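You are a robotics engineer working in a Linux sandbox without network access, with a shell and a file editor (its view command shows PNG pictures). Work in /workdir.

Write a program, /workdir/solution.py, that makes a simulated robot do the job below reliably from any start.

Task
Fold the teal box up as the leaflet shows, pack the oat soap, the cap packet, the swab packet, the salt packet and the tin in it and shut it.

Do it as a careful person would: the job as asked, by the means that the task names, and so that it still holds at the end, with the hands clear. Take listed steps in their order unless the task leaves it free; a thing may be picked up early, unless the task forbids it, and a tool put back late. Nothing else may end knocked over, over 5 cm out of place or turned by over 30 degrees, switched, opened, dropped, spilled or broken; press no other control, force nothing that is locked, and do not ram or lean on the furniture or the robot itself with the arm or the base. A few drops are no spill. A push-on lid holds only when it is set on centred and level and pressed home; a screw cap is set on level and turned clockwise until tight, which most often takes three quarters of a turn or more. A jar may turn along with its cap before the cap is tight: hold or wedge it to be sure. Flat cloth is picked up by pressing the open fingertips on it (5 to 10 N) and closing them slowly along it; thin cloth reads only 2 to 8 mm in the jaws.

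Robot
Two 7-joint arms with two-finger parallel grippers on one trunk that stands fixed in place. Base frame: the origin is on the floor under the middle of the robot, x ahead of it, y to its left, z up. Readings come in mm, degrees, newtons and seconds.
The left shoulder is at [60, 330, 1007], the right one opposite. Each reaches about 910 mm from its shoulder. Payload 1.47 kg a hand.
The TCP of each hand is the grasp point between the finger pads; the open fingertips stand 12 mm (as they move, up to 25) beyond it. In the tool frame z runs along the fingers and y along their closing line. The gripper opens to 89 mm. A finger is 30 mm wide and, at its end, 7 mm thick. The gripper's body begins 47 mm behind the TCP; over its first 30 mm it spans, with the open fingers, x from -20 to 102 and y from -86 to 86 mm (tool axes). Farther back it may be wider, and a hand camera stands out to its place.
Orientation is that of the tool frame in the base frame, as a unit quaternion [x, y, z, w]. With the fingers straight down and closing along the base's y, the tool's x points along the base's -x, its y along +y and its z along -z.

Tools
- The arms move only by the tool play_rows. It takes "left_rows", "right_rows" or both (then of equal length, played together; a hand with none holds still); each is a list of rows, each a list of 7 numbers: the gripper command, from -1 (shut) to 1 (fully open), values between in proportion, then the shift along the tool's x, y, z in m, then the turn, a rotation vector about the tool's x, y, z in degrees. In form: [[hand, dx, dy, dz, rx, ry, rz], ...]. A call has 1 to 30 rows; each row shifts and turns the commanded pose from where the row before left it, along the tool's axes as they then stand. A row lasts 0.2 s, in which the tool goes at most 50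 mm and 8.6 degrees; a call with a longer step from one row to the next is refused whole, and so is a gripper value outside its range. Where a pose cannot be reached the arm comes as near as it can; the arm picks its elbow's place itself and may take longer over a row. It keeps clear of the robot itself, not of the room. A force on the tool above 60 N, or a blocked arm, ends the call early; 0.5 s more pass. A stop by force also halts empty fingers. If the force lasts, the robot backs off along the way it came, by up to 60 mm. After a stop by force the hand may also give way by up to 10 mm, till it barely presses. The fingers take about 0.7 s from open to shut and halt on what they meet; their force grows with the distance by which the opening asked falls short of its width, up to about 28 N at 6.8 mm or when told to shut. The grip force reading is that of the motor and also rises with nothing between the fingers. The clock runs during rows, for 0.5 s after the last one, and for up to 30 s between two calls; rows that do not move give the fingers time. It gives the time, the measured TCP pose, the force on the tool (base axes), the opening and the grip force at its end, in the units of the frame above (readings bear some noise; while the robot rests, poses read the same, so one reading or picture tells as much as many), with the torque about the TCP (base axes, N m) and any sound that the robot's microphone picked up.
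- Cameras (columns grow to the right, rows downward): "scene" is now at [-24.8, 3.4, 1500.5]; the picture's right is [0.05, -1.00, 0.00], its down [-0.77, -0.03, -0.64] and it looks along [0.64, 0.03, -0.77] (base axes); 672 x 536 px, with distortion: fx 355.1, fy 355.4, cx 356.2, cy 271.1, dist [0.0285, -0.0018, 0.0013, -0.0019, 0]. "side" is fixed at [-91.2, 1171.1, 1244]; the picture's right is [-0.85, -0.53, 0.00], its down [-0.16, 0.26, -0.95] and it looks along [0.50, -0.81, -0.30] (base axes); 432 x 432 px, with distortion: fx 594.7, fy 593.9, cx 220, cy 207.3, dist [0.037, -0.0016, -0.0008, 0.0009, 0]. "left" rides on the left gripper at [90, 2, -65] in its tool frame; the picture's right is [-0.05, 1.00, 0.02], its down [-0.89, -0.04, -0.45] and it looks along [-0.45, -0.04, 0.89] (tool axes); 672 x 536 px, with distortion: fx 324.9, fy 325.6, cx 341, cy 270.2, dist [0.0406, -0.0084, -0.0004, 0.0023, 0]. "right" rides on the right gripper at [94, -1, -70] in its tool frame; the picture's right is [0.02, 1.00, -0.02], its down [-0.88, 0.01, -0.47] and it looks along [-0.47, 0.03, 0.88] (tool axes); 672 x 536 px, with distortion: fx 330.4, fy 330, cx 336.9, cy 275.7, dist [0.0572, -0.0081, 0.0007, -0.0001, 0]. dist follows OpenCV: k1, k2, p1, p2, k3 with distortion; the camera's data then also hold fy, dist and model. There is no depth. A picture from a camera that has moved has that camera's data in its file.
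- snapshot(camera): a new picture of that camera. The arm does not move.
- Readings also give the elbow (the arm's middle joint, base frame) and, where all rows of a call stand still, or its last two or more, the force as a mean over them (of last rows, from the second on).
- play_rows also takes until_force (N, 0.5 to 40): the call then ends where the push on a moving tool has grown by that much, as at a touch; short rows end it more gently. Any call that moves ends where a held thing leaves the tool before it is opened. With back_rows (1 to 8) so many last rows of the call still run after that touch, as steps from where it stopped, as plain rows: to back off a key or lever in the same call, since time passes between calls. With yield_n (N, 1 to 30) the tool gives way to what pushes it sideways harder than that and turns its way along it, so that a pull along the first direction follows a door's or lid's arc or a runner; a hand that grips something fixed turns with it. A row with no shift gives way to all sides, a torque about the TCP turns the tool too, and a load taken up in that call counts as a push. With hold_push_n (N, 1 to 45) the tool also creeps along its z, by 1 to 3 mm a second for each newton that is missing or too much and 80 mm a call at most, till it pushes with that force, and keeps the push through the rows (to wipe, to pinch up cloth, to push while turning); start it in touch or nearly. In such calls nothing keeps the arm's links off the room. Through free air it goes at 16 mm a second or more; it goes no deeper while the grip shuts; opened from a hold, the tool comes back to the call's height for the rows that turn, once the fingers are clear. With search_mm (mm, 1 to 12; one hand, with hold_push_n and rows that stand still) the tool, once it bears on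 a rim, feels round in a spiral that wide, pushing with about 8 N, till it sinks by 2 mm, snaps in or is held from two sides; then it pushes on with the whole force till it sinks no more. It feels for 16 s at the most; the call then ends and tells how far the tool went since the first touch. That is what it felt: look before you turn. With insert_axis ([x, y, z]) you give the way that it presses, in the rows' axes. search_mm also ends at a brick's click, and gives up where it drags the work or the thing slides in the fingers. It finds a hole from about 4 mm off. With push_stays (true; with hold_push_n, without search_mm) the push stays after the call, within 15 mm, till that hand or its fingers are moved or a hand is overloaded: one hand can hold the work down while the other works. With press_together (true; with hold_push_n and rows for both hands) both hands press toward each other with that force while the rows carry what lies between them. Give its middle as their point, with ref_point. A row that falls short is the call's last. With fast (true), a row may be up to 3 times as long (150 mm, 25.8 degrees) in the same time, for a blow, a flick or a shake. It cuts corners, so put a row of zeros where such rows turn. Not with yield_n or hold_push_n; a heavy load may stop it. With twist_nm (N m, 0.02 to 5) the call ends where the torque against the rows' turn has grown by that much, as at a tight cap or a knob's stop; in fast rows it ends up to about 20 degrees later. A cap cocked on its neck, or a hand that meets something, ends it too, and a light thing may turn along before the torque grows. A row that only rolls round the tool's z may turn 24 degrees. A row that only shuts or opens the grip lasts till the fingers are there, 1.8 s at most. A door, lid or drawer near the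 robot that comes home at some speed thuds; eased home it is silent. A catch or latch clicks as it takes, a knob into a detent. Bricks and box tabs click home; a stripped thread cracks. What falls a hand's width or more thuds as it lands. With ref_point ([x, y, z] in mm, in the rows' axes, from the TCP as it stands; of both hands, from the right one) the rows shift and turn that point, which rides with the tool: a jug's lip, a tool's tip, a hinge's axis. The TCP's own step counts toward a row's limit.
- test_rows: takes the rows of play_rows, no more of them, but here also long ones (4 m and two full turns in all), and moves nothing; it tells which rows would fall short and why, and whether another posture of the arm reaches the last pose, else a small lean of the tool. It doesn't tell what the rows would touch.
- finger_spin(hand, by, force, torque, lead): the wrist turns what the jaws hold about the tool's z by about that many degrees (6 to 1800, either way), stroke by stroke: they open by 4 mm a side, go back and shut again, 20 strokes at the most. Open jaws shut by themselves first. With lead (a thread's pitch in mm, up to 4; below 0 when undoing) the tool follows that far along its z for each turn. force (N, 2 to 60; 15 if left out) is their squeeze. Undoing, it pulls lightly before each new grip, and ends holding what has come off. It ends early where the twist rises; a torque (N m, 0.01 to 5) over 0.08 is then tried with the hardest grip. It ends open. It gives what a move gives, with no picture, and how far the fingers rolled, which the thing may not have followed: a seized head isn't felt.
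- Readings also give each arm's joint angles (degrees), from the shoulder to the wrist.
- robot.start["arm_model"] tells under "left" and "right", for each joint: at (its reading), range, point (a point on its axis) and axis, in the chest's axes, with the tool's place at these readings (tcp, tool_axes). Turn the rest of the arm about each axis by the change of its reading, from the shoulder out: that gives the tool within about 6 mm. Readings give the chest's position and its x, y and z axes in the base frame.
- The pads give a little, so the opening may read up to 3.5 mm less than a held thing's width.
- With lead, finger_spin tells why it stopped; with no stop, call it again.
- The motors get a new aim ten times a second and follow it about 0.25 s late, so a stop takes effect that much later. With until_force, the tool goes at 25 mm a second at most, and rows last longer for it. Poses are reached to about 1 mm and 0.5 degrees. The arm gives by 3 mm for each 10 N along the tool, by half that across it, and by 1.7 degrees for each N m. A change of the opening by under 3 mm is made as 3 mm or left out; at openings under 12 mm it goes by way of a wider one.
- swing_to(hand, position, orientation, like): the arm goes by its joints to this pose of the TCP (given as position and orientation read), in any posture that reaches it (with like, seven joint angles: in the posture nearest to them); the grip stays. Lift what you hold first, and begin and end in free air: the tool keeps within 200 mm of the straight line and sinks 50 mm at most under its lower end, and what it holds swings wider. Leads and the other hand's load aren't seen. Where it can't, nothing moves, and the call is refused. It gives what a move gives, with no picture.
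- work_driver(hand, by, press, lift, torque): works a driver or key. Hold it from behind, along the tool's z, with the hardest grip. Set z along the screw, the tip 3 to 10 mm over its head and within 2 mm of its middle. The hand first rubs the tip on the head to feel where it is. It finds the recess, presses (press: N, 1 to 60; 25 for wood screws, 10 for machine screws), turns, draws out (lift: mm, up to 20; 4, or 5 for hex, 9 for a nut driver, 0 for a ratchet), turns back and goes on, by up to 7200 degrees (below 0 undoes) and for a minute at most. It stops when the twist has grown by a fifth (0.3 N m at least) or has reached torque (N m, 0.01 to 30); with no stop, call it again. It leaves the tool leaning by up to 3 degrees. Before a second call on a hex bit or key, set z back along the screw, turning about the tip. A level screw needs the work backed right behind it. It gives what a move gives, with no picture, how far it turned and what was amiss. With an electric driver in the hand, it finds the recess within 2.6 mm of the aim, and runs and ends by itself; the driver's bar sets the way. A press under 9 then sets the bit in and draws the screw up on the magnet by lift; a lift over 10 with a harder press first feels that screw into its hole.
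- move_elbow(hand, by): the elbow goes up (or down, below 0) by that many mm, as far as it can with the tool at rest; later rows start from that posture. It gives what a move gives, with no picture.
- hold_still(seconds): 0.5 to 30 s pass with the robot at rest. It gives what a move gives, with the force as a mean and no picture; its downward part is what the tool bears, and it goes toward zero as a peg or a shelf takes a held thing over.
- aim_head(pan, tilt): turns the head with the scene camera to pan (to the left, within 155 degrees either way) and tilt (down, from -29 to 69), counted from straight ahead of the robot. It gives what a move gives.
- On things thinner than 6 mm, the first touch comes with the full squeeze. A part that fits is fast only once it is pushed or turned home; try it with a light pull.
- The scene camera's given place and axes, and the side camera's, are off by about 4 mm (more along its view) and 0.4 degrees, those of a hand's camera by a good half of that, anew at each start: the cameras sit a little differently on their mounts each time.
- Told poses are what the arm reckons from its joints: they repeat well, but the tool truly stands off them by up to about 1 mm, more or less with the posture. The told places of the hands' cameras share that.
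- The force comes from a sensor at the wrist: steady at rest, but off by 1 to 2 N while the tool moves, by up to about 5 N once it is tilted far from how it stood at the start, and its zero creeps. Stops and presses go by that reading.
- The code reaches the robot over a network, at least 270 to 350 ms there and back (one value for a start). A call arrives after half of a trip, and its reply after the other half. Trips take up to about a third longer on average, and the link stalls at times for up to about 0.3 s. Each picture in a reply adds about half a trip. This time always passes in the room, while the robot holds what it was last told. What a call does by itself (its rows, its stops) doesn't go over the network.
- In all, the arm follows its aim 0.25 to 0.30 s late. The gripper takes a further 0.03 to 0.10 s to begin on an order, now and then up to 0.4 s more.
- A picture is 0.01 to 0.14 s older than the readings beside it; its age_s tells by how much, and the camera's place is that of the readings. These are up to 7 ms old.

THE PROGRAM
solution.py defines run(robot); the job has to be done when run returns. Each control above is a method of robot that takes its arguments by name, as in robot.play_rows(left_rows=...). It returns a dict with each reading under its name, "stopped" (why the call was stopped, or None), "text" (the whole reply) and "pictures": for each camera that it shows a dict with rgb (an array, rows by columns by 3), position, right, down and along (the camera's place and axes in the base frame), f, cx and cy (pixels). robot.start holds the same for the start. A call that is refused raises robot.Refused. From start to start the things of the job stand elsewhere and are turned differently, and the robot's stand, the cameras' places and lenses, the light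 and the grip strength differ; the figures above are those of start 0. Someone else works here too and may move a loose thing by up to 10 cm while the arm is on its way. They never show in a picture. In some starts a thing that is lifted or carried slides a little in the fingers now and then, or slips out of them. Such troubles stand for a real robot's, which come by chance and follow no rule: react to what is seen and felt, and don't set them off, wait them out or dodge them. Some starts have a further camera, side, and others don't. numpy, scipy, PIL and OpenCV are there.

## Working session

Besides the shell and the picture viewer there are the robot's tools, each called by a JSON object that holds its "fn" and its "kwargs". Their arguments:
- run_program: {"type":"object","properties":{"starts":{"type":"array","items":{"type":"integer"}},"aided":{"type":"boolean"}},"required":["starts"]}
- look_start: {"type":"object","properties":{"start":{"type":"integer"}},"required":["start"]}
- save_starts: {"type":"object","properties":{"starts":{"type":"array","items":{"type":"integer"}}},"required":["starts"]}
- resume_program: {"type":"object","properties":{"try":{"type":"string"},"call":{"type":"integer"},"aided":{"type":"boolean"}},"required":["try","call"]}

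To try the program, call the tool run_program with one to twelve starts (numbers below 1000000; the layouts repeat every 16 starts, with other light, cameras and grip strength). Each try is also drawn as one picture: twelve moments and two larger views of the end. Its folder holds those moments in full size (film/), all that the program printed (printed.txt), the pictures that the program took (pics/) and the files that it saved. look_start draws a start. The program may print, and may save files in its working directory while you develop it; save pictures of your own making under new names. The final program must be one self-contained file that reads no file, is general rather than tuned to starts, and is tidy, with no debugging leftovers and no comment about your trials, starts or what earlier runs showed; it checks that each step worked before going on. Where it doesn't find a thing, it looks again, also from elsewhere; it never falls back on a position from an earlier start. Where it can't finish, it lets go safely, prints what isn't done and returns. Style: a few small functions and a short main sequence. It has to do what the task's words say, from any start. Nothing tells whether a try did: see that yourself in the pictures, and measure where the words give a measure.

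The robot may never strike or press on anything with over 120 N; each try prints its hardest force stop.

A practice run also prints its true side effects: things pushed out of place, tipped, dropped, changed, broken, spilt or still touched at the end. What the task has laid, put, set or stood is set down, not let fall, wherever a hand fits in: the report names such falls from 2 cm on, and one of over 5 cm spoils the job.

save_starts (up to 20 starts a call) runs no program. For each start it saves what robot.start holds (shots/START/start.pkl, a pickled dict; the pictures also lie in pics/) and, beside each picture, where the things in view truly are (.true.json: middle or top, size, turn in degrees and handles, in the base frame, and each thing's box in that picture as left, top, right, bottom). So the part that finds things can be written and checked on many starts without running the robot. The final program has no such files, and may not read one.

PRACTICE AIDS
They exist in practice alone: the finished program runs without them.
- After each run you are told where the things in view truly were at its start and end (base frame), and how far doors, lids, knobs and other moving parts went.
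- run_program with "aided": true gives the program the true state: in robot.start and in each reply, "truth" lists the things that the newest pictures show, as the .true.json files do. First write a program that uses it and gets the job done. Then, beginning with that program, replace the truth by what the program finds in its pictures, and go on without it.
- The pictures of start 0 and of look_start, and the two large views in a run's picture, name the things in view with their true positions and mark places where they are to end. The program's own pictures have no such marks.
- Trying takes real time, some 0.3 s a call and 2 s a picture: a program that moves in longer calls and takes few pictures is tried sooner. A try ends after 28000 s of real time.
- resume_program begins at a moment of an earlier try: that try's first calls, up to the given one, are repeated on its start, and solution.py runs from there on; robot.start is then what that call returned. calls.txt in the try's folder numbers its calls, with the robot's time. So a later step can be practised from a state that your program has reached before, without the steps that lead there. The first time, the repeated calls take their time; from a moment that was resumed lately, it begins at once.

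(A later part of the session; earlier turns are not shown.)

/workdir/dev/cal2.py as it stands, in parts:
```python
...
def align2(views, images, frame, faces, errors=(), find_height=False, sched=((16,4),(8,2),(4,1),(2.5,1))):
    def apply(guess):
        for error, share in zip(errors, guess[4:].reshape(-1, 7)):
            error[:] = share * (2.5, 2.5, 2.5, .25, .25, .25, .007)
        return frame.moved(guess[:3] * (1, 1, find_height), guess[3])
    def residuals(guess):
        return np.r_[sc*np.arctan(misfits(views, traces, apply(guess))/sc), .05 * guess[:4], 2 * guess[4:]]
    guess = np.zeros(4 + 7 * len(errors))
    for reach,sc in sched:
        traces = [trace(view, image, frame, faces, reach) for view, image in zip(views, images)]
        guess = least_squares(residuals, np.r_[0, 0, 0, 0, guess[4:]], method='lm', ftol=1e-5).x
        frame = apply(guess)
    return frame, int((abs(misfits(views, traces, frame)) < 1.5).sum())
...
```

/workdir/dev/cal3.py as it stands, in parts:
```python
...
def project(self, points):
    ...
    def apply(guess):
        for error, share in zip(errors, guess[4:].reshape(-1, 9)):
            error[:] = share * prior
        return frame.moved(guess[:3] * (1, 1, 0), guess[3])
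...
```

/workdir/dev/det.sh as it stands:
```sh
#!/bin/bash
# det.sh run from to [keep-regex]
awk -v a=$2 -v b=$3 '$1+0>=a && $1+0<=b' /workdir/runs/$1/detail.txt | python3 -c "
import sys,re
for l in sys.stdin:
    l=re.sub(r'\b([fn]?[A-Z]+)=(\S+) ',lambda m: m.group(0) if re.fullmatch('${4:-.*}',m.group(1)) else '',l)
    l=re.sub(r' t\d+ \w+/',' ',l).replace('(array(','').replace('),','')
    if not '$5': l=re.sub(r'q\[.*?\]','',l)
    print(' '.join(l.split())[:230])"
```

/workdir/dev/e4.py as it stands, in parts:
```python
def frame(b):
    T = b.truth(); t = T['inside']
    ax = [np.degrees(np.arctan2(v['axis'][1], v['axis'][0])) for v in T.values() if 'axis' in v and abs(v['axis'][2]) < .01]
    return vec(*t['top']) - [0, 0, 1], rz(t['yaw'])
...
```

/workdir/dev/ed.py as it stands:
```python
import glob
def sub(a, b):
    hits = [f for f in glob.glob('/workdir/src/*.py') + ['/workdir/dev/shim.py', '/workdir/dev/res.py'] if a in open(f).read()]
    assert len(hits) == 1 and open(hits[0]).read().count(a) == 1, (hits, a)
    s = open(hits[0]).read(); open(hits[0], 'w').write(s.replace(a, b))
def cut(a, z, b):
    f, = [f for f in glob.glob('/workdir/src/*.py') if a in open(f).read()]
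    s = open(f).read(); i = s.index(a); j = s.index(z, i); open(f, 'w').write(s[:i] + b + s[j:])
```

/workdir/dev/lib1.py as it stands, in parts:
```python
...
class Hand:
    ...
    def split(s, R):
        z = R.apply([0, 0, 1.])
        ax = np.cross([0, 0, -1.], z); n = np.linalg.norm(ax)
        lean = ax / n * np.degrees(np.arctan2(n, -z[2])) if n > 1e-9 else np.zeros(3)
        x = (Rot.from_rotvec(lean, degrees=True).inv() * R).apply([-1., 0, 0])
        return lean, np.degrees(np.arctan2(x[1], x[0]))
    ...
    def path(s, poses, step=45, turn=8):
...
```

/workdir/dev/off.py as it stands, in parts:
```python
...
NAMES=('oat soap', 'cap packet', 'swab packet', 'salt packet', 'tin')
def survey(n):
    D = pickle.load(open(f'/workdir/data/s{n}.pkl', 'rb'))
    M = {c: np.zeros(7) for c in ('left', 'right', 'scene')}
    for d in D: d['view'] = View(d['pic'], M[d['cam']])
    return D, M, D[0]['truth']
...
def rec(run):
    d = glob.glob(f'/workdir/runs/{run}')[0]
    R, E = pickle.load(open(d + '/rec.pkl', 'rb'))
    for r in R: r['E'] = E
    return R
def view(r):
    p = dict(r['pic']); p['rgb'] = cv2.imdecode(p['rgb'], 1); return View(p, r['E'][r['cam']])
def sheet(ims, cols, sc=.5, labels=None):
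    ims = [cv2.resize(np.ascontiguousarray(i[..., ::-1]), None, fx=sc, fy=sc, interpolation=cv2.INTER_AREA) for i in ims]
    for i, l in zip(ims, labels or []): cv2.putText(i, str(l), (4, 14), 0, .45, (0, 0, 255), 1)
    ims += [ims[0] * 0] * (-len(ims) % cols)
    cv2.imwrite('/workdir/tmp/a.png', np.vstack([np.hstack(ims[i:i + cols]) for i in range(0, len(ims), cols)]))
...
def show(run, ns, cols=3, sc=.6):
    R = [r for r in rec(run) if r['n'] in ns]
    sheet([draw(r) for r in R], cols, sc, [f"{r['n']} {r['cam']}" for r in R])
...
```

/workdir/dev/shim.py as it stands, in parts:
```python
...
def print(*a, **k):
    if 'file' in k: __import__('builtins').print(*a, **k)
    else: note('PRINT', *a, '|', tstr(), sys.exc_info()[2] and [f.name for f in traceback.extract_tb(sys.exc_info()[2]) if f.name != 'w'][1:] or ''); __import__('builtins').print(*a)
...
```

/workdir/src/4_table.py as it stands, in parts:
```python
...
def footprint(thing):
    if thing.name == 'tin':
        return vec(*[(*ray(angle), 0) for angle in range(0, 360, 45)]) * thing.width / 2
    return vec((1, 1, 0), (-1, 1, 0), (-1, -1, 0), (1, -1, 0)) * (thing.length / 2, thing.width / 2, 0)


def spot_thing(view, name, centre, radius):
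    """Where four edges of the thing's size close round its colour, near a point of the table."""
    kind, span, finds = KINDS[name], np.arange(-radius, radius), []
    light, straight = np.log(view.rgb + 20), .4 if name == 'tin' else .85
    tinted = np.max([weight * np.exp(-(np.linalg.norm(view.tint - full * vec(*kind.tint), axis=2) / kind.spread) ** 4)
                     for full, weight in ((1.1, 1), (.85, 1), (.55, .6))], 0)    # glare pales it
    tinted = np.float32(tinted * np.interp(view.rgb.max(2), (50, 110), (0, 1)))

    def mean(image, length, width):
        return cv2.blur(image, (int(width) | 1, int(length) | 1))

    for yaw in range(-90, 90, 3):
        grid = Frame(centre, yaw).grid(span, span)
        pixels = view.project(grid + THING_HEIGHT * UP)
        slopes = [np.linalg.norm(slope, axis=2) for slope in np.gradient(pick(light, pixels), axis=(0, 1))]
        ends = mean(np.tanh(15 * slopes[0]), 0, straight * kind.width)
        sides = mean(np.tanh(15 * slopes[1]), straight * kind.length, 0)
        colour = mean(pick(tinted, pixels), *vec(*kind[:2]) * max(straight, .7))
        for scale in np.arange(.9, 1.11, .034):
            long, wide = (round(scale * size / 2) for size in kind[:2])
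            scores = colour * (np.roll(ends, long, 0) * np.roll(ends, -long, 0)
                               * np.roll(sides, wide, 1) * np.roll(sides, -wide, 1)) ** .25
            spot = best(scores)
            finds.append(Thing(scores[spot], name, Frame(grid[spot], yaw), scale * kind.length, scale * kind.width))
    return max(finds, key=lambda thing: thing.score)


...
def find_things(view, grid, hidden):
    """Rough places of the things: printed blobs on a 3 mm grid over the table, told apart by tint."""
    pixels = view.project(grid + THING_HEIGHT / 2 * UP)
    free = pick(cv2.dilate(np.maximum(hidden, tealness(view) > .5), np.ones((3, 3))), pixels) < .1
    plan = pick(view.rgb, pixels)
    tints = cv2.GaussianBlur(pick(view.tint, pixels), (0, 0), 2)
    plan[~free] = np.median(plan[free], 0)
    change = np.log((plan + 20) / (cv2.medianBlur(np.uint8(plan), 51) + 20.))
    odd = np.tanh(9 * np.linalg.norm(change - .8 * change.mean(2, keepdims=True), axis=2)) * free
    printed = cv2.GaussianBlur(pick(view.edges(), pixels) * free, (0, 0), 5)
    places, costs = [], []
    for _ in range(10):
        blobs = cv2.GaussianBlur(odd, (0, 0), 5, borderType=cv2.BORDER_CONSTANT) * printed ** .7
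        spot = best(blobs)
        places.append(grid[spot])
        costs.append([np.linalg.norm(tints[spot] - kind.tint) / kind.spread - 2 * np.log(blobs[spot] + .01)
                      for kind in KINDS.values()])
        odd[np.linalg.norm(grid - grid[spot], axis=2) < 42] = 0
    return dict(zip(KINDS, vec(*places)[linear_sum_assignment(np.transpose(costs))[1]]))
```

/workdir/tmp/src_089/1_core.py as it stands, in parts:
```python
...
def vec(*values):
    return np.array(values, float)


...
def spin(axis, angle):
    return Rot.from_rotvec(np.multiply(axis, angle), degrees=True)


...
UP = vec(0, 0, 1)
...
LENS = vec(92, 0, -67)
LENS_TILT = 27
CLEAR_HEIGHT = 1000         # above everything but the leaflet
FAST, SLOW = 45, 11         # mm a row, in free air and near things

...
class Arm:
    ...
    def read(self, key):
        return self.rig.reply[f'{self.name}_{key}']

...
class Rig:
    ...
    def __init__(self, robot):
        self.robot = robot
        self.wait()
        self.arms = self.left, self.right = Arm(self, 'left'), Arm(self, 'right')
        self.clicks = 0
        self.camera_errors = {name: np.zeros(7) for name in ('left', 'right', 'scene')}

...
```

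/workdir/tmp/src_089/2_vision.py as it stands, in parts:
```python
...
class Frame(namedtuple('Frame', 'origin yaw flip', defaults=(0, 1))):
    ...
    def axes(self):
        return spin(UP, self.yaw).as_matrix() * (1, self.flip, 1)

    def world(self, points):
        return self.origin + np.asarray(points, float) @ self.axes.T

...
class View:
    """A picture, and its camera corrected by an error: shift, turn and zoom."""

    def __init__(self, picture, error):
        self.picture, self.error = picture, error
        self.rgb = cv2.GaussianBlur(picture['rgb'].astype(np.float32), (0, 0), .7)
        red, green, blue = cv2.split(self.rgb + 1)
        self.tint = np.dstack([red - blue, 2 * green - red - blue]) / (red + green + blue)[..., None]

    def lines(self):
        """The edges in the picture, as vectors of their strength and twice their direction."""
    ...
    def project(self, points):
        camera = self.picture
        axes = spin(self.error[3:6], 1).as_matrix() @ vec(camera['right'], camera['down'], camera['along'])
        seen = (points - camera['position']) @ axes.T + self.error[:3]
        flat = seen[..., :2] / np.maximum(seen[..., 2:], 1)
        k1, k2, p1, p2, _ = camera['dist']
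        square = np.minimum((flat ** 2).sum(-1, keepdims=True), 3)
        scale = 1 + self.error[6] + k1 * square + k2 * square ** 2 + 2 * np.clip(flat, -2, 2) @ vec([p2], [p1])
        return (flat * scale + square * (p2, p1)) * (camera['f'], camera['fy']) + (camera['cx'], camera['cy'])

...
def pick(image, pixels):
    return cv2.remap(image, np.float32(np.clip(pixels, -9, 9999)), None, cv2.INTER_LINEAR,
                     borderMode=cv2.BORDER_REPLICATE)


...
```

View /workdir/tmp/a.png

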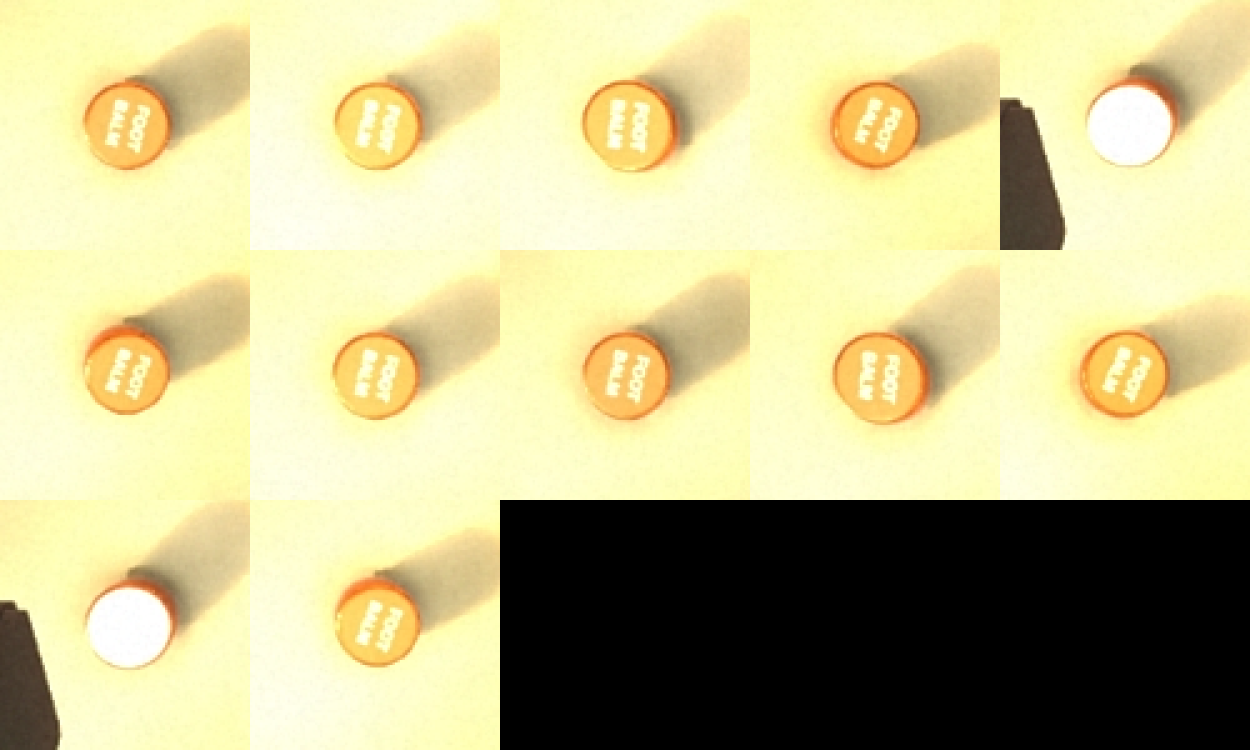

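```bash
cd /workdir; cp -r src tmp/src_090; cat > dev/looks.py <<'E'
exec(open('/workdir/dev/off.py').read())
import os
out=[]
for d in sorted(glob.glob('runs/07[168]_*')+glob.glob('runs/08[019]_*')+glob.glob('runs/09*')+glob.glob('runs/1*')):
    if not os.path.exists(d+'/rec.pkl'): continue
    seen=set()
    for r in rec(d[5:]):
        if r['who'][-2:]!=['look_down_at','look'] or not r['truth']: continue
        T=r['truth']; v=None
        for n in NAMES:
            if n in T and T[n]['n']==r['n'] and T[n]['tilt']<10:
                p=r['pic']; hit=vec(*p['position'])+vec(*p['along'])*(T[n]['centre'][2]-p['position'][2])/p['along'][2]
                key=(n,tuple(np.round(vec(*T[n]['centre'][:2])/30)))
                if np.linalg.norm(hit-T[n]['centre'])<55 and (key not in seen or d.endswith('090_start410')):
                    seen.add(key); out.append((d[5:],n,r))
print(len(out)); pickle.dump(out,open('tmp/looks.pkl','wb'))
E
python3 dev/looks.py; cat > dev/spots2.py <<'E'
exec(open('/workdir/dev/off.py').read())
from multiprocessing import Pool
cv2.setNumThreads(1)
D=pickle.load(open('/workdir/tmp/looks.pkl','rb')); gain=float(sys.argv[1]); step=int(sys.argv[2])
def job(i):
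    run,n,r=D[i]; v=view(r); t=r['truth'][n]; c=vec(*t['centre'][:2],r['site'][0][0][2])
    if gain!=1: v=View(dict(v.picture,rgb=np.uint8(np.clip(v.picture['rgb']*gain,0,255))),v.error)
    s=spot_thing(v,n,c+(3.3,-2.6,0),70)
    return run,r['n'],n,round(float(s.score),2),round(float(np.linalg.norm(s.frame.origin-c)),1)
O=Pool(2).map(job,[i for i in range(len(D)) if i%step==0 or (gain==1 and D[i][0]=='090_start410')])
for n in NAMES:
    o=[x for x in O if x[2]==n]
    print(n,len(o),'score',np.percentile([x[3] for x in o],(0,2,10,25,50)).round(2).tolist(),'err',np.percentile([x[4] for x in o],(50,90,98,100)))
if gain==1:
  for k,s in ((3,1),(4,-1)): print(sorted(O,key=lambda o:s*o[k])[:6])
E
time python3 dev/spots2.py 1 1; python3 dev/spots2.py 1.5 4
```

```text
672
oat soap 133 score [0.61, 0.79, 0.85, 0.91, 0.95] err [1.2 2.6 3.  3.5]
cap packet 137 score [0.67, 0.82, 0.89, 0.93, 0.97] err [1.  2.3 3.6 4. ]
swab packet 126 score [0.73, 0.88, 0.9, 0.96, 0.99] err [1.  2.1 2.8 3.4]
salt packet 129 score [0.72, 0.78, 0.83, 0.89, 0.93] err [1.2 2.7 3.4 4.3]
tin 147 score [0.32, 0.41, 0.81, 0.88, 0.92] err [ 1.1  2.4  8.9 13.2]
[('090_start410', 115, 'tin', 0.32, 13.2), ('090_start410', 201, 'tin', 0.37, 8.9), ('090_start410', 341, 'tin', 0.37, 8.9), ('090_start410', 294, 'tin', 0.41, 8.9), ('090_start410', 434, 'tin', 0.42, 8.9), ('090_start410', 402, 'tin', 0.49, 8.9)]
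[('090_start410', 115, 'tin', 0.32, 13.2), ('090_start410', 301, 'tin', 0.51, 9.0), ('090_start410', 201, 'tin', 0.37, 8.9), ('090_start410', 294, 'tin', 0.41, 8.9), ('090_start410', 341, 'tin', 0.37, 8.9), ('090_start410', 402, 'tin', 0.49, 8.9)]
oat soap 34 score [0.57, 0.61, 0.68, 0.77, 0.83] err [2.1 3.2 4.5 4.6]
cap packet 37 score [0.24, 0.31, 0.45, 0.56, 0.8] err [1.6 3.6 4.6 6.3]
swab packet 27 score [0.3, 0.33, 0.76, 0.86, 0.99] err [ 1.   2.2 38.1 75.7]
salt packet 33 score [0.6, 0.64, 0.79, 0.83, 0.89] err [1.5 2.8 3.4 3.5]
tin 37 score [0.14, 0.16, 0.42, 0.53, 0.73] err [ 2.1  9.4 12.9 13.1]
real	1m46.379s
user	3m18.933s
sys	0m8.447s
```

```bash
cd /workdir; cat > tmp/e.py <<'E'
exec(open('/workdir/dev/ed.py').read())
sub('''    """A picture, and its camera corrected by an error: shift, turn and zoom."""
''','''    """A picture, and its camera corrected by an error: shift, turn, zoom and the tilt of its arm."""
''')
sub('''        red, green, blue = cv2.split(self.rgb + 1)
        self.tint = np.dstack([red - blue, 2 * green - red - blue]) / (red + green + blue)[..., None]
''','''
    def tint(self, burn=1):
        """The colours apart from their brightness; a burnt-out channel counts so many times."""
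        red, green, blue = cv2.split(self.rgb * np.float32(np.interp(self.rgb, (236, 248), (1, burn))) + 1)
        return np.dstack([red - blue, 2 * green - red - blue]) / (red + green + blue)[..., None]
''')
sub('''        axes = spin(self.error[3:6], 1).as_matrix() @ vec(camera['right'], camera['down'], camera['along'])
        seen = (points - camera['position']) @ axes.T + self.error[:3]
''','''        axes = spin((*self.error[7:], 0), 1).apply([camera[axis] for axis in ('right', 'down', 'along')])
        seen = (points - camera['position']) @ (spin(self.error[3:6], 1).as_matrix() @ axes).T + self.error[:3]
''')
sub('''guess[4:].reshape(-1, 7)):
            error[:] = share * (2.5, 2.5, 2.5, .25, .25, .25, .007)''','''guess[4:].reshape(-1, len(CAMERA_ERROR))):
            error[:] = share * CAMERA_ERROR''')
sub("np.zeros(4 + 7 * len(errors))","np.zeros(4 + len(errors) * len(CAMERA_ERROR))")
sub("{name: np.zeros(7) for name","{name: 0 * CAMERA_ERROR for name")
sub('''LENS_TILT = 27
''','''LENS_TILT = 27
CAMERA_ERROR = vec(2.5, 2.5, 2.5, .25, .25, .25, .007, .15, .15)    # its usual size; see View
''')
sub('''    tinted = np.max([weight * np.exp(-(np.linalg.norm(view.tint - full * vec(*kind.tint), axis=2) / kind.spread) ** 4)
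                     for full, weight in ((1.1, 1), (.85, 1), (.55, .6))], 0)    # glare pales it
''','''    tinted = np.max([weight * np.exp(-(np.linalg.norm(tint - full * vec(*kind.tint), axis=2) / kind.spread) ** 4)
                     for tint in map(view.tint, (1, 1.2, 1.45))
                     for full, weight in ((1.1, 1), (.85, 1), (.55, .6))], 0)    # glare pales it
''')
sub("pick(view.tint, pixels)","pick(view.tint(), pixels)")
E
python3 tmp/e.py; sed -i "s/return View(p, r\['E'\]\[r\['cam'\]\])/return View(p, np.r_[r['E'][r['cam']], 0, 0][:9])/; s/np.zeros(7)/np.zeros(9)/" dev/off.py; python3 dev/spots2.py 1 1; python3 dev/spots2.py 1.5 4
```

```text
oat soap 133 score [0.79, 0.79, 0.86, 0.92, 0.95] err [1.2 2.6 3.  3.5]
cap packet 137 score [0.78, 0.84, 0.89, 0.94, 0.97] err [1.  2.3 3.6 4. ]
swab packet 126 score [0.73, 0.88, 0.9, 0.96, 0.99] err [1.  2.1 2.8 3.4]
salt packet 129 score [0.72, 0.78, 0.83, 0.89, 0.93] err [1.2 2.7 3.4 4.3]
tin 147 score [0.72, 0.78, 0.86, 0.89, 0.93] err [1.  2.  2.7 3. ]
[('076_start214', 93, 'salt packet', 0.72, 3.4), ('090_start410', 115, 'tin', 0.72, 0.7), ('089_start404', 591, 'swab packet', 0.73, 1.6), ('076_start217', 117, 'salt packet', 0.75, 3.1), ('090_start410', 201, 'tin', 0.77, 1.1), ('090_start410', 341, 'tin', 0.77, 0.9)]
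[('071_start193', 663, 'salt packet', 0.9, 4.3), ('076_start214', 43, 'cap packet', 0.9, 4.0), ('076_start216', 44, 'cap packet', 0.88, 4.0), ('089_start310', 43, 'cap packet', 0.93, 4.0), ('090_start408', 601, 'salt packet', 0.91, 3.7), ('089_start400', 706, 'oat soap', 1.0, 3.5)]
oat soap 34 score [0.65, 0.69, 0.74, 0.8, 0.85] err [2.  3.2 4.5 4.6]
cap packet 37 score [0.27, 0.33, 0.5, 0.63, 0.86] err [1.5 3.3 4.6 6.3]
swab packet 27 score [0.3, 0.33, 0.76, 0.86, 0.99] err [ 1.   2.2 38.1 75.7]
salt packet 33 score [0.66, 0.7, 0.81, 0.88, 0.92] err [1.4 2.9 3.5 3.6]
tin 37 score [0.23, 0.24, 0.78, 0.86, 0.91] err [ 1.2  2.7 12.7 13.1]
```

```bash
cd /workdir; cat > dev/falsepos2.py <<'E'
exec(open('/workdir/dev/off.py').read())
from multiprocessing import Pool
cv2.setNumThreads(1)
D=pickle.load(open('/workdir/tmp/looks.pkl','rb'))
burnt=[(view(d[2]).rgb.max(2)>243).mean() for d in D]
def job(i):
    run,name,r=D[i]; v=view(r); T=r['truth']; c=vec(*T[name]['centre'][:2],r['site'][0][0][2]); out=[]
    for n in NAMES:
        if n==name: continue
        s=spot_thing(v,n,c,120)
        if n in T and np.linalg.norm(s.frame.origin[:2]-T[n]['centre'][:2])>12:
            im=v.picture['rgb'].copy(); p=v.project(s.frame.world(footprint(s)+19*UP)); cv2.polylines(im,[np.int32(p)],True,(255,0,0),1)
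            im=cv2.getRectSubPix(im,(160,160),tuple(map(float,p.mean(0))))
            out.append((round(float(s.score),2),n[:4],run[-3:],r['n'],im))
    return out
idx=[i for i in np.argsort(burnt)[::-1] if D[i][0]!='090_start410' or i%4==0][:60]+list(range(0,len(D),12))
O=sorted(sum(Pool(2).map(job,idx),[]),key=lambda o:-o[0])
print(len(O),[sum(o[0]>x for o in O) for x in (.42,.5,.58,.7,.8)])
sheet([o[4] for o in O[:18]],6,1.25,[' '.join(map(str,o[:4])) for o in O[:18]])
E
time python3 dev/falsepos2.py
```

```text
327 [69, 42, 24, 9, 2]
real	3m34.801s
user	6m28.125s
sys	0m2.138s
```

View /workdir/tmp/a.png

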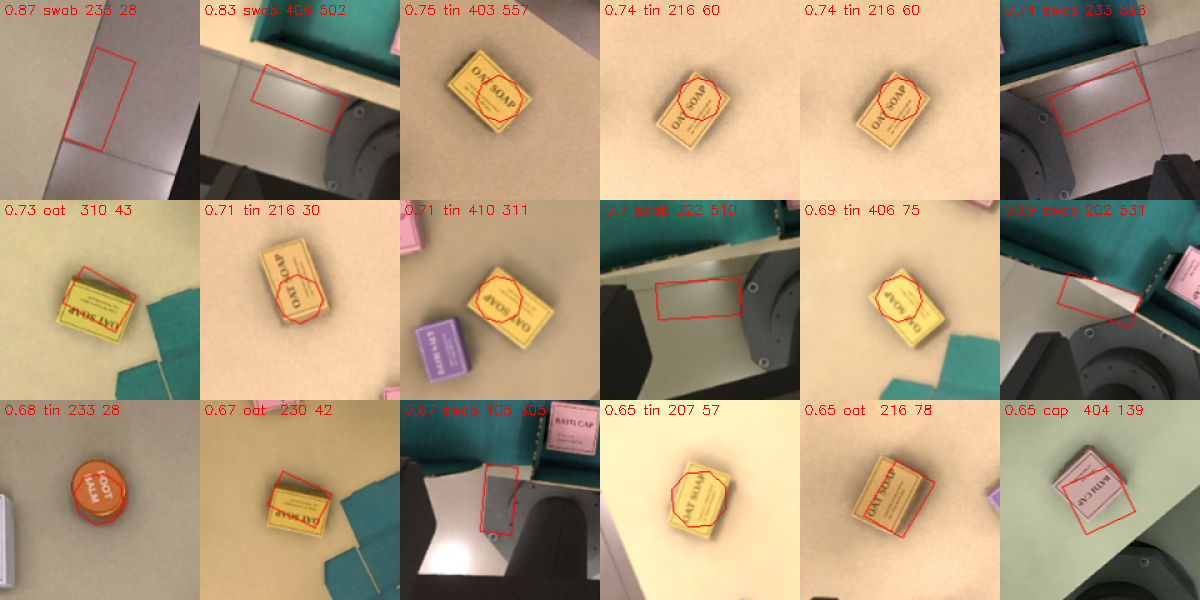

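```bash
cd /workdir; sed -n '/===== pack cap/,/===== pack tin/p' runs/090_start411/log.txt | cut -c1-200; dev/det.sh 090_start411 509 600 zz | grep -E 'pick_up|feel_to|carry|set_down' | cut -c1-150; echo; sed -n '/===== pack cap/,/===== pack swab/p' runs/090_start412/log.txt | cut -c1-170
```

```text
[509 t1060] ===== pack cap packet
[515 t1074] found cap packet 0.95 [-0.4 -0.1 -8.7] [ 73.2 455.   -0.8] -63
[515 t1074] slot [-35.  50.   0.] -90
[520 t1086] PRINT A step went wrong: the cap packet has moved. | fBE=94 BW=31 fW=95 FL=52 nBE=97 nW=96 ['pack', 'move_thing', 'move_thing', 'pick_up']
[530 t1098] locate 0.0 793 [5. 1.] 0.1 err [-0.1  1.6 -0.1] 0.5 0
[530 t1098] measure back wall 30.0 | fFE=90 FW=90 WT=88 IW=91 fW=95 FL=52 nFE=90 nW=96
[533 t1098] locate 0.0 795 [-0.  -0.1] -0.0 err [-0.   1.7 -0.1] 0.5 0
[540 t1108] locate 0.0 821 [-0.2  0.1] -0.0 err [ 0.2  1.6 -0.1] 0.6 0
[550 t1123] found cap packet 0.96 [ 0.1  0.5 -8.7] [ 40.6 369.6  -0.8] -60
[550 t1123] slot [-35.  50.   0.] -90
[554 t1137] grip cap packet est 50.1 asked 46.1 gap 49.3 N 7.2 ('s', 3.9)
[567 t1168] found cap packet 0.98 [  0.4  -0.2 -10.7] [-40.2  57.6  -0.8] 3
[570 t1168] locate 0.0 764 [ 0.1 -0.6] 0.2 err [ 0.   2.2 -0.1] 0.4 0
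[570 t1168] ===== pack tin
516 pick_up L [ 73.4 455.9 61.8] F[-0.3 0.3 0.5] g72 [-0.2, 1. , -0.1] 0.6, 0)
518 set_down L [ 73.1 455.8 61.7] F[-0.2 0.5 0. ] g81 [-0.2, 1. , -0.1] 0.6, 0)
519 set_down L [ 72.7 455.8 121.1] F[-0.3 0.4 -0.1] g81 [-0.2, 1. , -0.1] 0.6, 0)
551 pick_up L [ 39.7 370.3 61.6] F[-0.4 0.1 0.4] g72 [ 0.2, 1.6, -0.1] 0.6, 0)
553 feel_to L [ 39.8 371.1 1. ] F[-0.3 0.4 0.1] g72 [ 0.2, 1.6, -0.1] 0.6, 0)
554 pick_up L [ 39.6 371.4 1.4] F[-0.3 0.4 0.3] g49 [ 0.2, 1.6, -0.1] 0.6, 0)
555 carry L [ 39.5 370.8 31. ] F[-0.3 0.5 0. ] g49 [ 0.2, 1.6, -0.1] 0.6, 0)
556 carry L [174.5 136.3 29.2] F[-0.3 0.5 0. ] g49 [ 0.2, 1.6, -0.1] 0.6, 0)
557 carry L [-36. 52.8 67.9] F[-0.5 0.2 -0.3] g49 [ 0.2, 1.6, -0.1] 0.6, 0)
558 set_down L [-36.6 52.4 53.8] F[-0.3 0.4 0. ] g49 [ 0.2, 1.6, -0.1] 0.6, 0)
559 set_down L [-36.6 52.4 54. ] F[-0.3 0.4 0. ] g59 [ 0.2, 1.6, -0.1] 0.6, 0)
560 set_down L [-36.4 52. 114.1] F[-0.4 0.3 0. ] g59 [ 0.2, 1.6, -0.1] 0.6, 0)
575 pick_up R [ 65.7 -328.9 62.8] F[0.5 1.5 0.3] g64 [ 0. , 2.2, -0.1] 0.4, 0)
577 feel_to R [ 66.5 -328.8 2.4] F[0.6 1.4 0.3] g64 [ 0. , 2.2, -0.1] 0.4, 0)
578 pick_up R [ 66.5 -328.9 2.8] F[0.5 1.4 0.4] g44 [ 0. , 2.2, -0.1] 0.4, 0)
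579 carry R [ 66.3 -328.5 33.2] F[ 0.6 1.5 -0.2] g44 [ 0. , 2.2, -0.1] 0.4, 0)
580 carry R [116.8 50.2 71.3] F[ 0.5 1.4 -0.2] g44 [ 0. , 2.2, -0.1] 0.4, 0)
581 carry R [36.9 50.5 72. ] F[ 0.6 1.4 -0.2] g44 [ 0. , 2.2, -0.1] 0.4, 0)
582 set_down R [36.9 50.7 4.6] F[0.7 1.4 0.5] g44 [ 0. , 2.2, -0.1] 0.4, 0)
583 set_down R [36.9 50.7 4.6] F[0.5 1.4 0.1] g53 [ 1.1, 1.3, -0.1] 0.4, 0)
584 set_down R [36.9 50.8 64. ] F[0.6 1.2 0.1] g53 [ 1.1, 1.3, -0.1] 0.4, 0)
597 pick_up R [ -68.9 -311.5 62.4] F[0.4 1.5 0.1] g58 [ 0.4, 1.4, -0.1] 0.4, 0)
599 feel_to R [ -68.8 -311.7 3.2] F[0.7 1.4 0.1] g58 [ 0.4, 1.4, -0.1] 0.4, 0)
600 pick_up R [ -68.9 -311.7 3.4] F[0.5 1.5 0.2] g36 [ 0.4, 1.4, -0.1] 0.4, 0)

[498 t1048] ===== pack cap packet
[504 t1060] found cap packet 0.98 [-0.3  1.9 -8. ] [132.1 601.7  -0.8] -45
[504 t1060] slot [-35.  50.   0.] -90
[508 t1072] grip cap packet est 50.1 asked 46.1 gap 49.6 N 9.5 ('s', 3.9)
[521 t1106] found cap packet 0.95 [  0.7   0.4 -10. ] [-38.1  51.9  -0.8] -90
[524 t1106] locate 0.26 586 [-1.5 -0.7] 0.6 err [-0.8  0.6 -0.8] -0.4 0
[524 t1106] PRINT A step went wrong: the box is not as expected. | fBE=91 WT=90 BW=30 fW=94 FL=48 nS=90 nBE=91 nW=93 ['pack', 'locate']
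[534 t1123] locate 0.0 784 [-3.1 -1.2] 0.2 err [-0.1 -0.5 -0.8] 0.0 0
[534 t1123] measure back wall 30.0 | fFE=90 FW=90 WT=90 IW=90 fW=94 FL=48 nFE=90 nW=93
[537 t1123] locate 0.0 787 [-0.1  0. ] -0.0 err [ 0.  -0.5 -0.8] 0.1 0
[544 t1134] locate 0.0 782 [0.1 0. ] 0.1 err [-0.1 -0.5 -0.8] 0.0 0
[550 t1145] found cap packet 0.95 [  0.7   0.4 -10. ] [-35.6  51.6  -0.8] -90
[553 t1145] locate 0.25 586 [ 0.8 -0.9] 0.3 err [-0.8  0.4 -0.8] -0.3 0
[553 t1145] ===== pack tin
[559 t1160] found tin 0.89 [-1.   0.8 -8. ] [  9.  568.4  -0.8] -21
[559 t1160] slot [36. 50.  0.] -90
[563 t1172]   !! ['move_thing', 'pick_up'] stopped in row 5 (left hand): the held thing left the tool; the commanded pose is now the measured one
[567 t1179] PRINT A step went wrong: stopped in row 5 (left hand): the held thing left the tool; the commanded pose is now the measured one. | fW=94 FL=48 nW=93 ['pack', 
[577 t1192] locate 0.0 787 [-3.   4.6] -0.4 err [ 0.2 -0.3 -0.8] 0.1 0
[577 t1192] measure back wall 30.0 | fFE=90 FW=90 WT=90 IW=90 fW=94 FL=48 nFE=90 nW=93
[580 t1192] locate 0.0 793 [-0. -0.] 0.0 err [ 0.2 -0.3 -0.8] 0.1 0
[587 t1203] locate 0.0 783 [0.4 0.2] -0.0 err [-0.2 -0.4 -0.8] 0.1 0
[593 t1214] found tin 0.9 [-0.5  0.9 -8. ] [  6.5 567.7  -0.8] -9
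[593 t1214] slot [36. 50.  0.] -90
[602 t1236] PRINT A step went wrong: the jaws missed the tin. | fW=94 FL=48 nW=93 ['pack', 'move_thing', 'move_thing', 'pick_up']
[612 t1249] locate 0.0 778 [3.2 4.5] 0.0 err [-0.1 -0.5 -0.8] 0.0 0
[612 t1249] measure back wall 30.0 | fFE=90 FW=90 WT=90 IW=90 fW=94 FL=48 nFE=90 nW=93
[615 t1249] locate 0.0 784 [ 0. -0.] 0.0 err [-0.1 -0.4 -0.8] 0.0 0
[622 t1260] locate 0.0 796 [-0.1 -0.1] -0.1 err [-0.  -0.3 -0.8] 0.1 0
[632 t1276] found tin 0.89 [ 0.8 -0.5 -8. ] [ 10.9 651.3  -0.8] -42
[632 t1276] slot [36. 50.  0.] -90
[636 t1288] grip tin est 40.5 asked 40.5 gap 42.4 N 18.1 ('s', 2.5)
[638 t1294]   !! ['move_thing', 'carry'] stopped in row 17 (left hand): the held thing left the tool; the commanded pose is now the measured one
[641 t1300] PRINT A step went wrong: stopped in row 17 (left hand): the held thing left the tool; the commanded pose is now the measured one. | fBE=91 BW=30 fW=94 FL=48 n
[651 t1312] locate 0.0 783 [2.9 4.4] -0.0 err [ 0.2 -0.4 -0.8] 0.1 0
[651 t1312] measure back wall 30.0 | fFE=90 FW=90 WT=90 IW=90 fW=94 FL=48 nFE=90 nW=93
[654 t1312] locate 0.0 781 [ 0. -0.] 0.0 err [ 0.2 -0.3 -0.8] 0.1 0
[661 t1322] locate 0.0 796 [ 0.2 -0.1] 0.0 err [-0.  -0.3 -0.8] 0.1 0
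[671 t1338] found tin 0.9 [ 1.1  0.4 -8. ] [141.5 547.3  -0.8] -42
[671 t1338] slot [36. 50.  0.] -90
[675 t1350] grip tin est 40.5 asked 38.5 gap 42.4 N 18.3 ('s', 4.5)
[688 t1380] found tin 0.97 [ -0.4   1.  -10. ] [34.3 50.8 -0.8] -24
[691 t1380] locate 0.0 639 [ 0.7 -1.1] -0.0 err [-0.7  0.9 -0.8] 0.1 0
[691 t1380] ===== pack swab packet
```

```bash
cd /workdir; grep -c 'sprang back' runs/0[789]*/printed.txt | grep -v ':0' | tr '\n' ' '; echo; for x in "090_start411 83 175" "090_start414 113 205" "089_start400 148 170" "089_start401 135 160"; do echo $x; dev/det.sh $x 'nS' | grep -E 'catch_edge|prise|bear R' | cut -c1-110; done;  cat > tmp/a.py <<'E'
exec(open('/workdir/dev/off.py').read())
show('090_start412',(522,523,524),3,.7)
E
python3 tmp/a.py
```

```text
runs/071_start193/printed.txt:2 runs/071_start207/printed.txt:1 runs/076_start208/printed.txt:1 runs/076_start212/printed.txt:2 runs/076_start220/printed.txt:1 runs/078_start212/printed.txt:1 runs/078_start220/printed.txt:1 runs/080_start212/printed.txt:1 runs/081_start313/printed.txt:3 runs/089_start400/printed.txt:1 runs/089_start401/printed.txt:1 runs/090_start411/printed.txt:1 runs/090_start414/printed.txt:1 
090_start411 83 175
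94 catch_edge R [-159.6 48.9 -0.5] F[ 0.4 -0.7 2.7] g0 [ 0.2, 0.9, -0.1] 0.4, 0)
95 bear R [-153.5 47. -0.5] F[-0.1 0.3 0.7] g0 [ 0.2, 0.9, -0.1] 0.4, 0)
96 bear R [-152.6 47.3 -0.4] F[-5.8 2. 3.1] g0 [ 0.2, 0.9, -0.1] 0.4, 0)
97 bear R [-152.5 47.3 -0.3] F[-8.9 0. 4.2] g0 [ 0.2, 0.9, -0.1] 0.4, 0)
98 prise R [-149.8 47.3 13.7] F[-9.2 -0.1 0.6] g0 nS=15 [ 0.2, 0.9, -0.1] 0.4, 0)
99 prise R [-156.8 49.4 3.5] F[-0.2 0.3 0.7] g0 [ 1.2, 1.1, -0.1] 0.4, 0)
100 catch_edge R [-156.6 49.5 -0.6] F[-0.6 0.1 3. ] g0 [ 0.2, 0.9, -0.1] 0.4, 0)
101 bear R [-151.8 47.9 -0.5] F[-2.1 0.1 1.3] g0 [ 0.2, 0.9, -0.1] 0.4, 0)
102 bear R [-151.7 47.8 -0.4] F[-9.5 -0.5 5.5] g0 [ 1.2, 1.1, -0.1] 0.4, 0)
103 prise R [-119.3 46.8 46.5] F[0.1 0.2 0.8] g0 nS=6 [ 1.2, 1.1, -0.1] 0.4, 0)
104 prise R [-156.4 49.3 2.9] F[-0.1 0.3 0.8] g0 nS=6 [ 1.2, 1.1, -0.1] 0.4, 0)
150 catch_edge R [-158.9 48.3 -0.8] F[0.3 0.2 2.4] g0 nS=8 [-0.4, 0.2, -0.1] 0.1, 0)
151 catch_edge R [-159. 48.4 -0.8] F[ 0.3 -0.6 6.1] g0 nS=8 [-0.4, 0.2, -0.1] 0.1, 0)
152 bear R [-154.7 47.8 -0.5] F[-2.1 0.9 4.1] g0 nS=8 [-0.4, 0.2, -0.1] 0.1, 0)
153 bear R [-152.6 47.7 -0.5] F[-6.2 1.2 4.1] g0 nS=8 [-0.4, 0.2, -0.1] 0.1, 0)
154 bear R [-152.4 47.6 -0.4] F[-9.9 -0.2 6.1] g0 nS=8 [ 0.6, 0.3, -0.1] 0.1, 0)
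155 prise R [-147.4 47.3 16. ] F[-4. 1.5 0.1] g0 nS=26 [ 0.6, 0.3, -0.1] 0.1, 0)
156 prise R [-156.2 48.4 3.7] F[-0.2 0.4 0.9] g0 nS=9 [ 0.6, 0.3, -0.1] 0.1, 0)
157 catch_edge R [-156.4 48.4 -0.5] F[-0.8 -0.3 4.1] g0 nS=9 [ 0.6, 0.3, -0.1] 0.1, 0)
158 bear R [-151.8 47.4 -0.4] F[-2.7 0.1 1.7] g0 nS=9 [ 0.6, 0.3, -0.1] 0.1, 0)
159 bear R [-151.5 47.5 -0.3] F[-8.8 0.2 4.2] g0 nS=9 [ 0.6, 0.3, -0.1] 0.1, 0)
160 prise R [-119.5 46.6 46.1] F[-2.3 0.8 1.7] g0 nS=68 [ 0.6, 0.3, -0.1] 0.1, 0)
161 prise R [-155.7 48.3 3.4] F[-0.4 0.4 0.9] g0 nS=32 [ 0.6, 0.3, -0.1] 0.1, 0)
090_start414 113 205
124 catch_edge R [-159.1 48.3 -0.5] F[0.8 0.2 1.5] g0 [-0.8, 0.8, -0.3] 0.3, 0)
125 catch_edge R [-159.1 48.2 -0.6] F[1. 0.5 5.3] g0 [-0.8, 0.8, -0.3] 0.3, 0)
126 bear R [-155.1 48.4 -0.5] F[-3.7 0.1 5.9] g0 [-0.8, 0.8, -0.3] 0.3, 0)
127 bear R [-153. 47.4 -0.6] F[-4.2 0.3 2.7] g0 [-0.8, 0.8, -0.3] 0.3, 0)
128 bear R [-152.8 47.4 -0.5] F[-8.8 0.1 5.4] g0 [-0.8, 0.8, -0.3] 0.3, 0)
129 prise R [-144.2 46.9 16.8] F[ 0.1 0.1 -0.5] g0 [ 0.2, 0.7, -0.3] 0.3, 0)
130 prise R [-157.2 47.6 2.7] F[ 0.2 0.1 -0.4] g0 [ 0.2, 0.7, -0.3] 0.3, 0)
131 catch_edge R [-157.2 48.1 -0.6] F[-0.9 0.3 2.1] g0 [ 0.2, 0.7, -0.3] 0.3, 0)
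132 catch_edge R [-157.3 48. -0.7] F[-2.9 -1.3 9.3] g0 [ 0.2, 0.7, -0.3] 0.3, 0)
133 bear R [-152.8 46.5 -0.4] F[-1.7 -0.1 2.9] g0 [ 0.2, 0.7, -0.3] 0.3, 0)
134 bear R [-152.7 46.4 -0.3] F[-8.2 0.7 4.4] g0 [ 0.2, 0.7, -0.3] 0.3, 0)
135 prise R [-119.7 46.6 47.4] F[ 0.4 -0. -0.3] g0 [ 0.2, 0.7, -0.3] 0.3, 0)
136 prise R [-156.5 47.6 3. ] F[ 0.2 -0. -0.3] g0 [ 0.2, 0.7, -0.3] 0.3, 0)
182 catch_edge R [-161.1 47.4 -0.3] F[ 0.7 -0.2 1. ] g0 [-0. , 0.4, -0.3] 0.2, 0)
183 catch_edge R [-161.1 47.4 -0.4] F[ 0.8 -1.5 5.4] g0 [-0. , 0.4, -0.3] 0.2, 0)
184 bear R [-156.8 46.6 -0.7] F[-1.6 1.1 2.5] g0 [-0. , 0.4, -0.3] 0.2, 0)
185 bear R [-153.1 46.4 -0.5] F[-3.7 0.1 3.8] g0 [-0. , 0.4, -0.3] 0.2, 0)
186 bear R [-153.1 46.3 -0.3] F[-8.1 0.4 4.7] g0 [-0. , 0.4, -0.3] 0.2, 0)
187 prise R [-150.6 45.9 13.4] F[-8.3 1.8 -0.9] g0 nS=15 [-0. , 0.4, -0.3] 0.2, 0)
188 prise R [-159.2 47.5 3.4] F[ 0.1 0.4 -0.7] g0 [-0. , 0.4, -0.3] 0.2, 0)
189 catch_edge R [-158.9 47.9 -0.7] F[-0.7 0.2 1.8] g0 [-0. , 0.4, -0.3] 0.2, 0)
190 catch_edge R [-158.9 47.9 -0.8] F[-1. -0.1 7.5] g0 [-0. , 0.4, -0.3] 0.2, 0)
191 bear R [-155.4 47.7 -0.4] F[-1.7 0.2 2.8] g0 [-0. , 0.4, -0.3] 0.2, 0)
192 bear R [-152.7 46.5 -0.5] F[-4.1 0.3 2.1] g0 [-0. , 0.4, -0.3] 0.2, 0)
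193 bear R [-152.6 46.4 -0.5] F[-10.5 0.2 7.3] g0 [-0. , 0.4, -0.3] 0.2, 0)
194 prise R [-120.3 46.7 46.8] F[-1.6 0.9 -1.4] g0 nS=67 [-0. , 0.4, -0.3] 0.2, 0)
195 prise R [-158.5 48.1 2.5] F[ 0.2 0.5 -0.8] g0 nS=32 [-0. , 0.4, -0.3] 0.2, 0)
089_start400 148 170
151 catch_edge R [-160.6 49.7 0.5] F[-0.4 -0. 1.9] g0 [-2.5, 2.7, -0.4] 0.0, 0)
152 catch_edge R [-160.6 49.7 0.5] F[-1.5 0.9 5.8] g0 [-2.5, 2.7, -0.4] 0.0, 0)
153 bear R [-156.8 49.8 0.3] F[-1.3 -0.3 2.5] g0 [-2.5, 2.7, -0.4] 0.0, 0)
154 bear R [-153.9 49. 0.4] F[-1.9 1. 0.8] g0 [-2.5, 2.7, -0.4] 0.0, 0)
155 bear R [-153.8 48.7 0.4] F[-10.6 -0.2 6.2] g0 [-2.5, 2.7, -0.4] 0.0, 0)
156 prise R [-151.5 48.7 14.9] F[-8.2 -0.3 -0.4] g0 nS=15 [-2.5, 2.7, -0.4] 0.0, 0)
157 prise R [-159.2 49.5 4.2] F[-0. -0.2 0.1] g0 [-2.5, 2.7, -0.4] 0.0, 0)
158 catch_edge R [-158.6 49.9 0.2] F[-0.7 -0.1 2.1] g0 [-2.5, 2.7, -0.4] 0.0, 0)
159 catch_edge R [-158.6 50. 0.1] F[-0.8 -0.3 6.9] g0 [-2.5, 2.7, -0.4] 0.0, 0)
160 bear R [-155.4 49.2 0.5] F[-2.3 0.2 3.3] g0 [-2.5, 2.7, -0.4] 0.0, 0)
161 bear R [-153.5 49.4 0.4] F[-5.4 -0.2 3.3] g0 [-2.5, 2.7, -0.4] 0.0, 0)
162 bear R [-153.5 49.3 0.5] F[-8.4 1.1 3.4] g0 [-2.5, 2.7, -0.4] 0.0, 0)
163 prise R [-120.8 49.6 50.5] F[-5.5 -0.4 7.5] g0 nS=67 [-2.5, 2.7, -0.4] 0.0, 0)
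164 prise R [-158.3 49.9 4.4] F[-0.1 -0. 0.3] g0 nS=32 [-2.5, 2.7, -0.4] 0.0, 0)
089_start401 135 160
139 catch_edge R [-160.3 48.3 -0.3] F[-1.1 -0.4 0.3] g0 nS=4 [-0.7, 1.4, -0.7] -0.3, 0)
140 catch_edge R [-159.6 49. -0.4] F[-2.1 -1.6 5.1] g0 nS=4 [-0.7, 1.4, -0.7] -0.3, 0)
141 bear R [-155.7 46.5 -0.4] F[-2. 0.3 2. ] g0 nS=4 [-0.7, 1.4, -0.7] -0.3, 0)
142 bear R [-153. 46.1 -0.6] F[-4.3 0.6 2.9] g0 nS=4 [-0.7, 1.4, -0.7] -0.3, 0)
143 bear R [-153. 46. -0.5] F[-8.6 0.6 5.2] g0 nS=4 [-0.7, 1.4, -0.7] -0.3, 0)
144 prise R [-149.7 46.1 13.9] F[-7.3 0.3 0.2] g0 nS=19 [ 0.3, 1.6, -0.7] 0.7, 0)
145 prise R [-157.9 48.4 4.5] F[-1. -0. 0.1] g0 nS=5 [ 0.3, 1.6, -0.7] 0.7, 0)
146 catch_edge R [-157.9 49.1 -0.3] F[-0.5 -1.5 2.3] g0 nS=5 [ 0.3, 1.6, -0.7] 0.7, 0)
147 catch_edge R [-157.9 49.3 -0.4] F[-0.2 -1.8 5.7] g0 nS=5 [ 0.3, 1.6, -0.7] 0.7, 0)
148 bear R [-153.4 47.8 -0.4] F[-4. 0.2 4.7] g0 nS=5 [ 0.3, 1.6, -0.7] 0.7, 0)
149 bear R [-152.3 46.9 -0.4] F[-5.9 0.6 4.1] g0 nS=5 [ 0.3, 1.6, -0.7] 0.7, 0)
150 bear R [-152.3 46.9 -0.3] F[-9.3 0.7 4.3] g0 nS=5 [ 0.3, 1.6, -0.7] 0.7, 0)
151 prise R [-119.7 46.4 46.2] F[-2.9 -0.4 -0.3] g0 nS=68 [ 0.3, 1.6, -0.7] 0.7, 0)
152 prise R [-156.7 49.3 4. ] F[-1.1 0.2 0.3] g0 nS=32 [ 0.3, 1.6, -0.7] 0.7, 0)
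```

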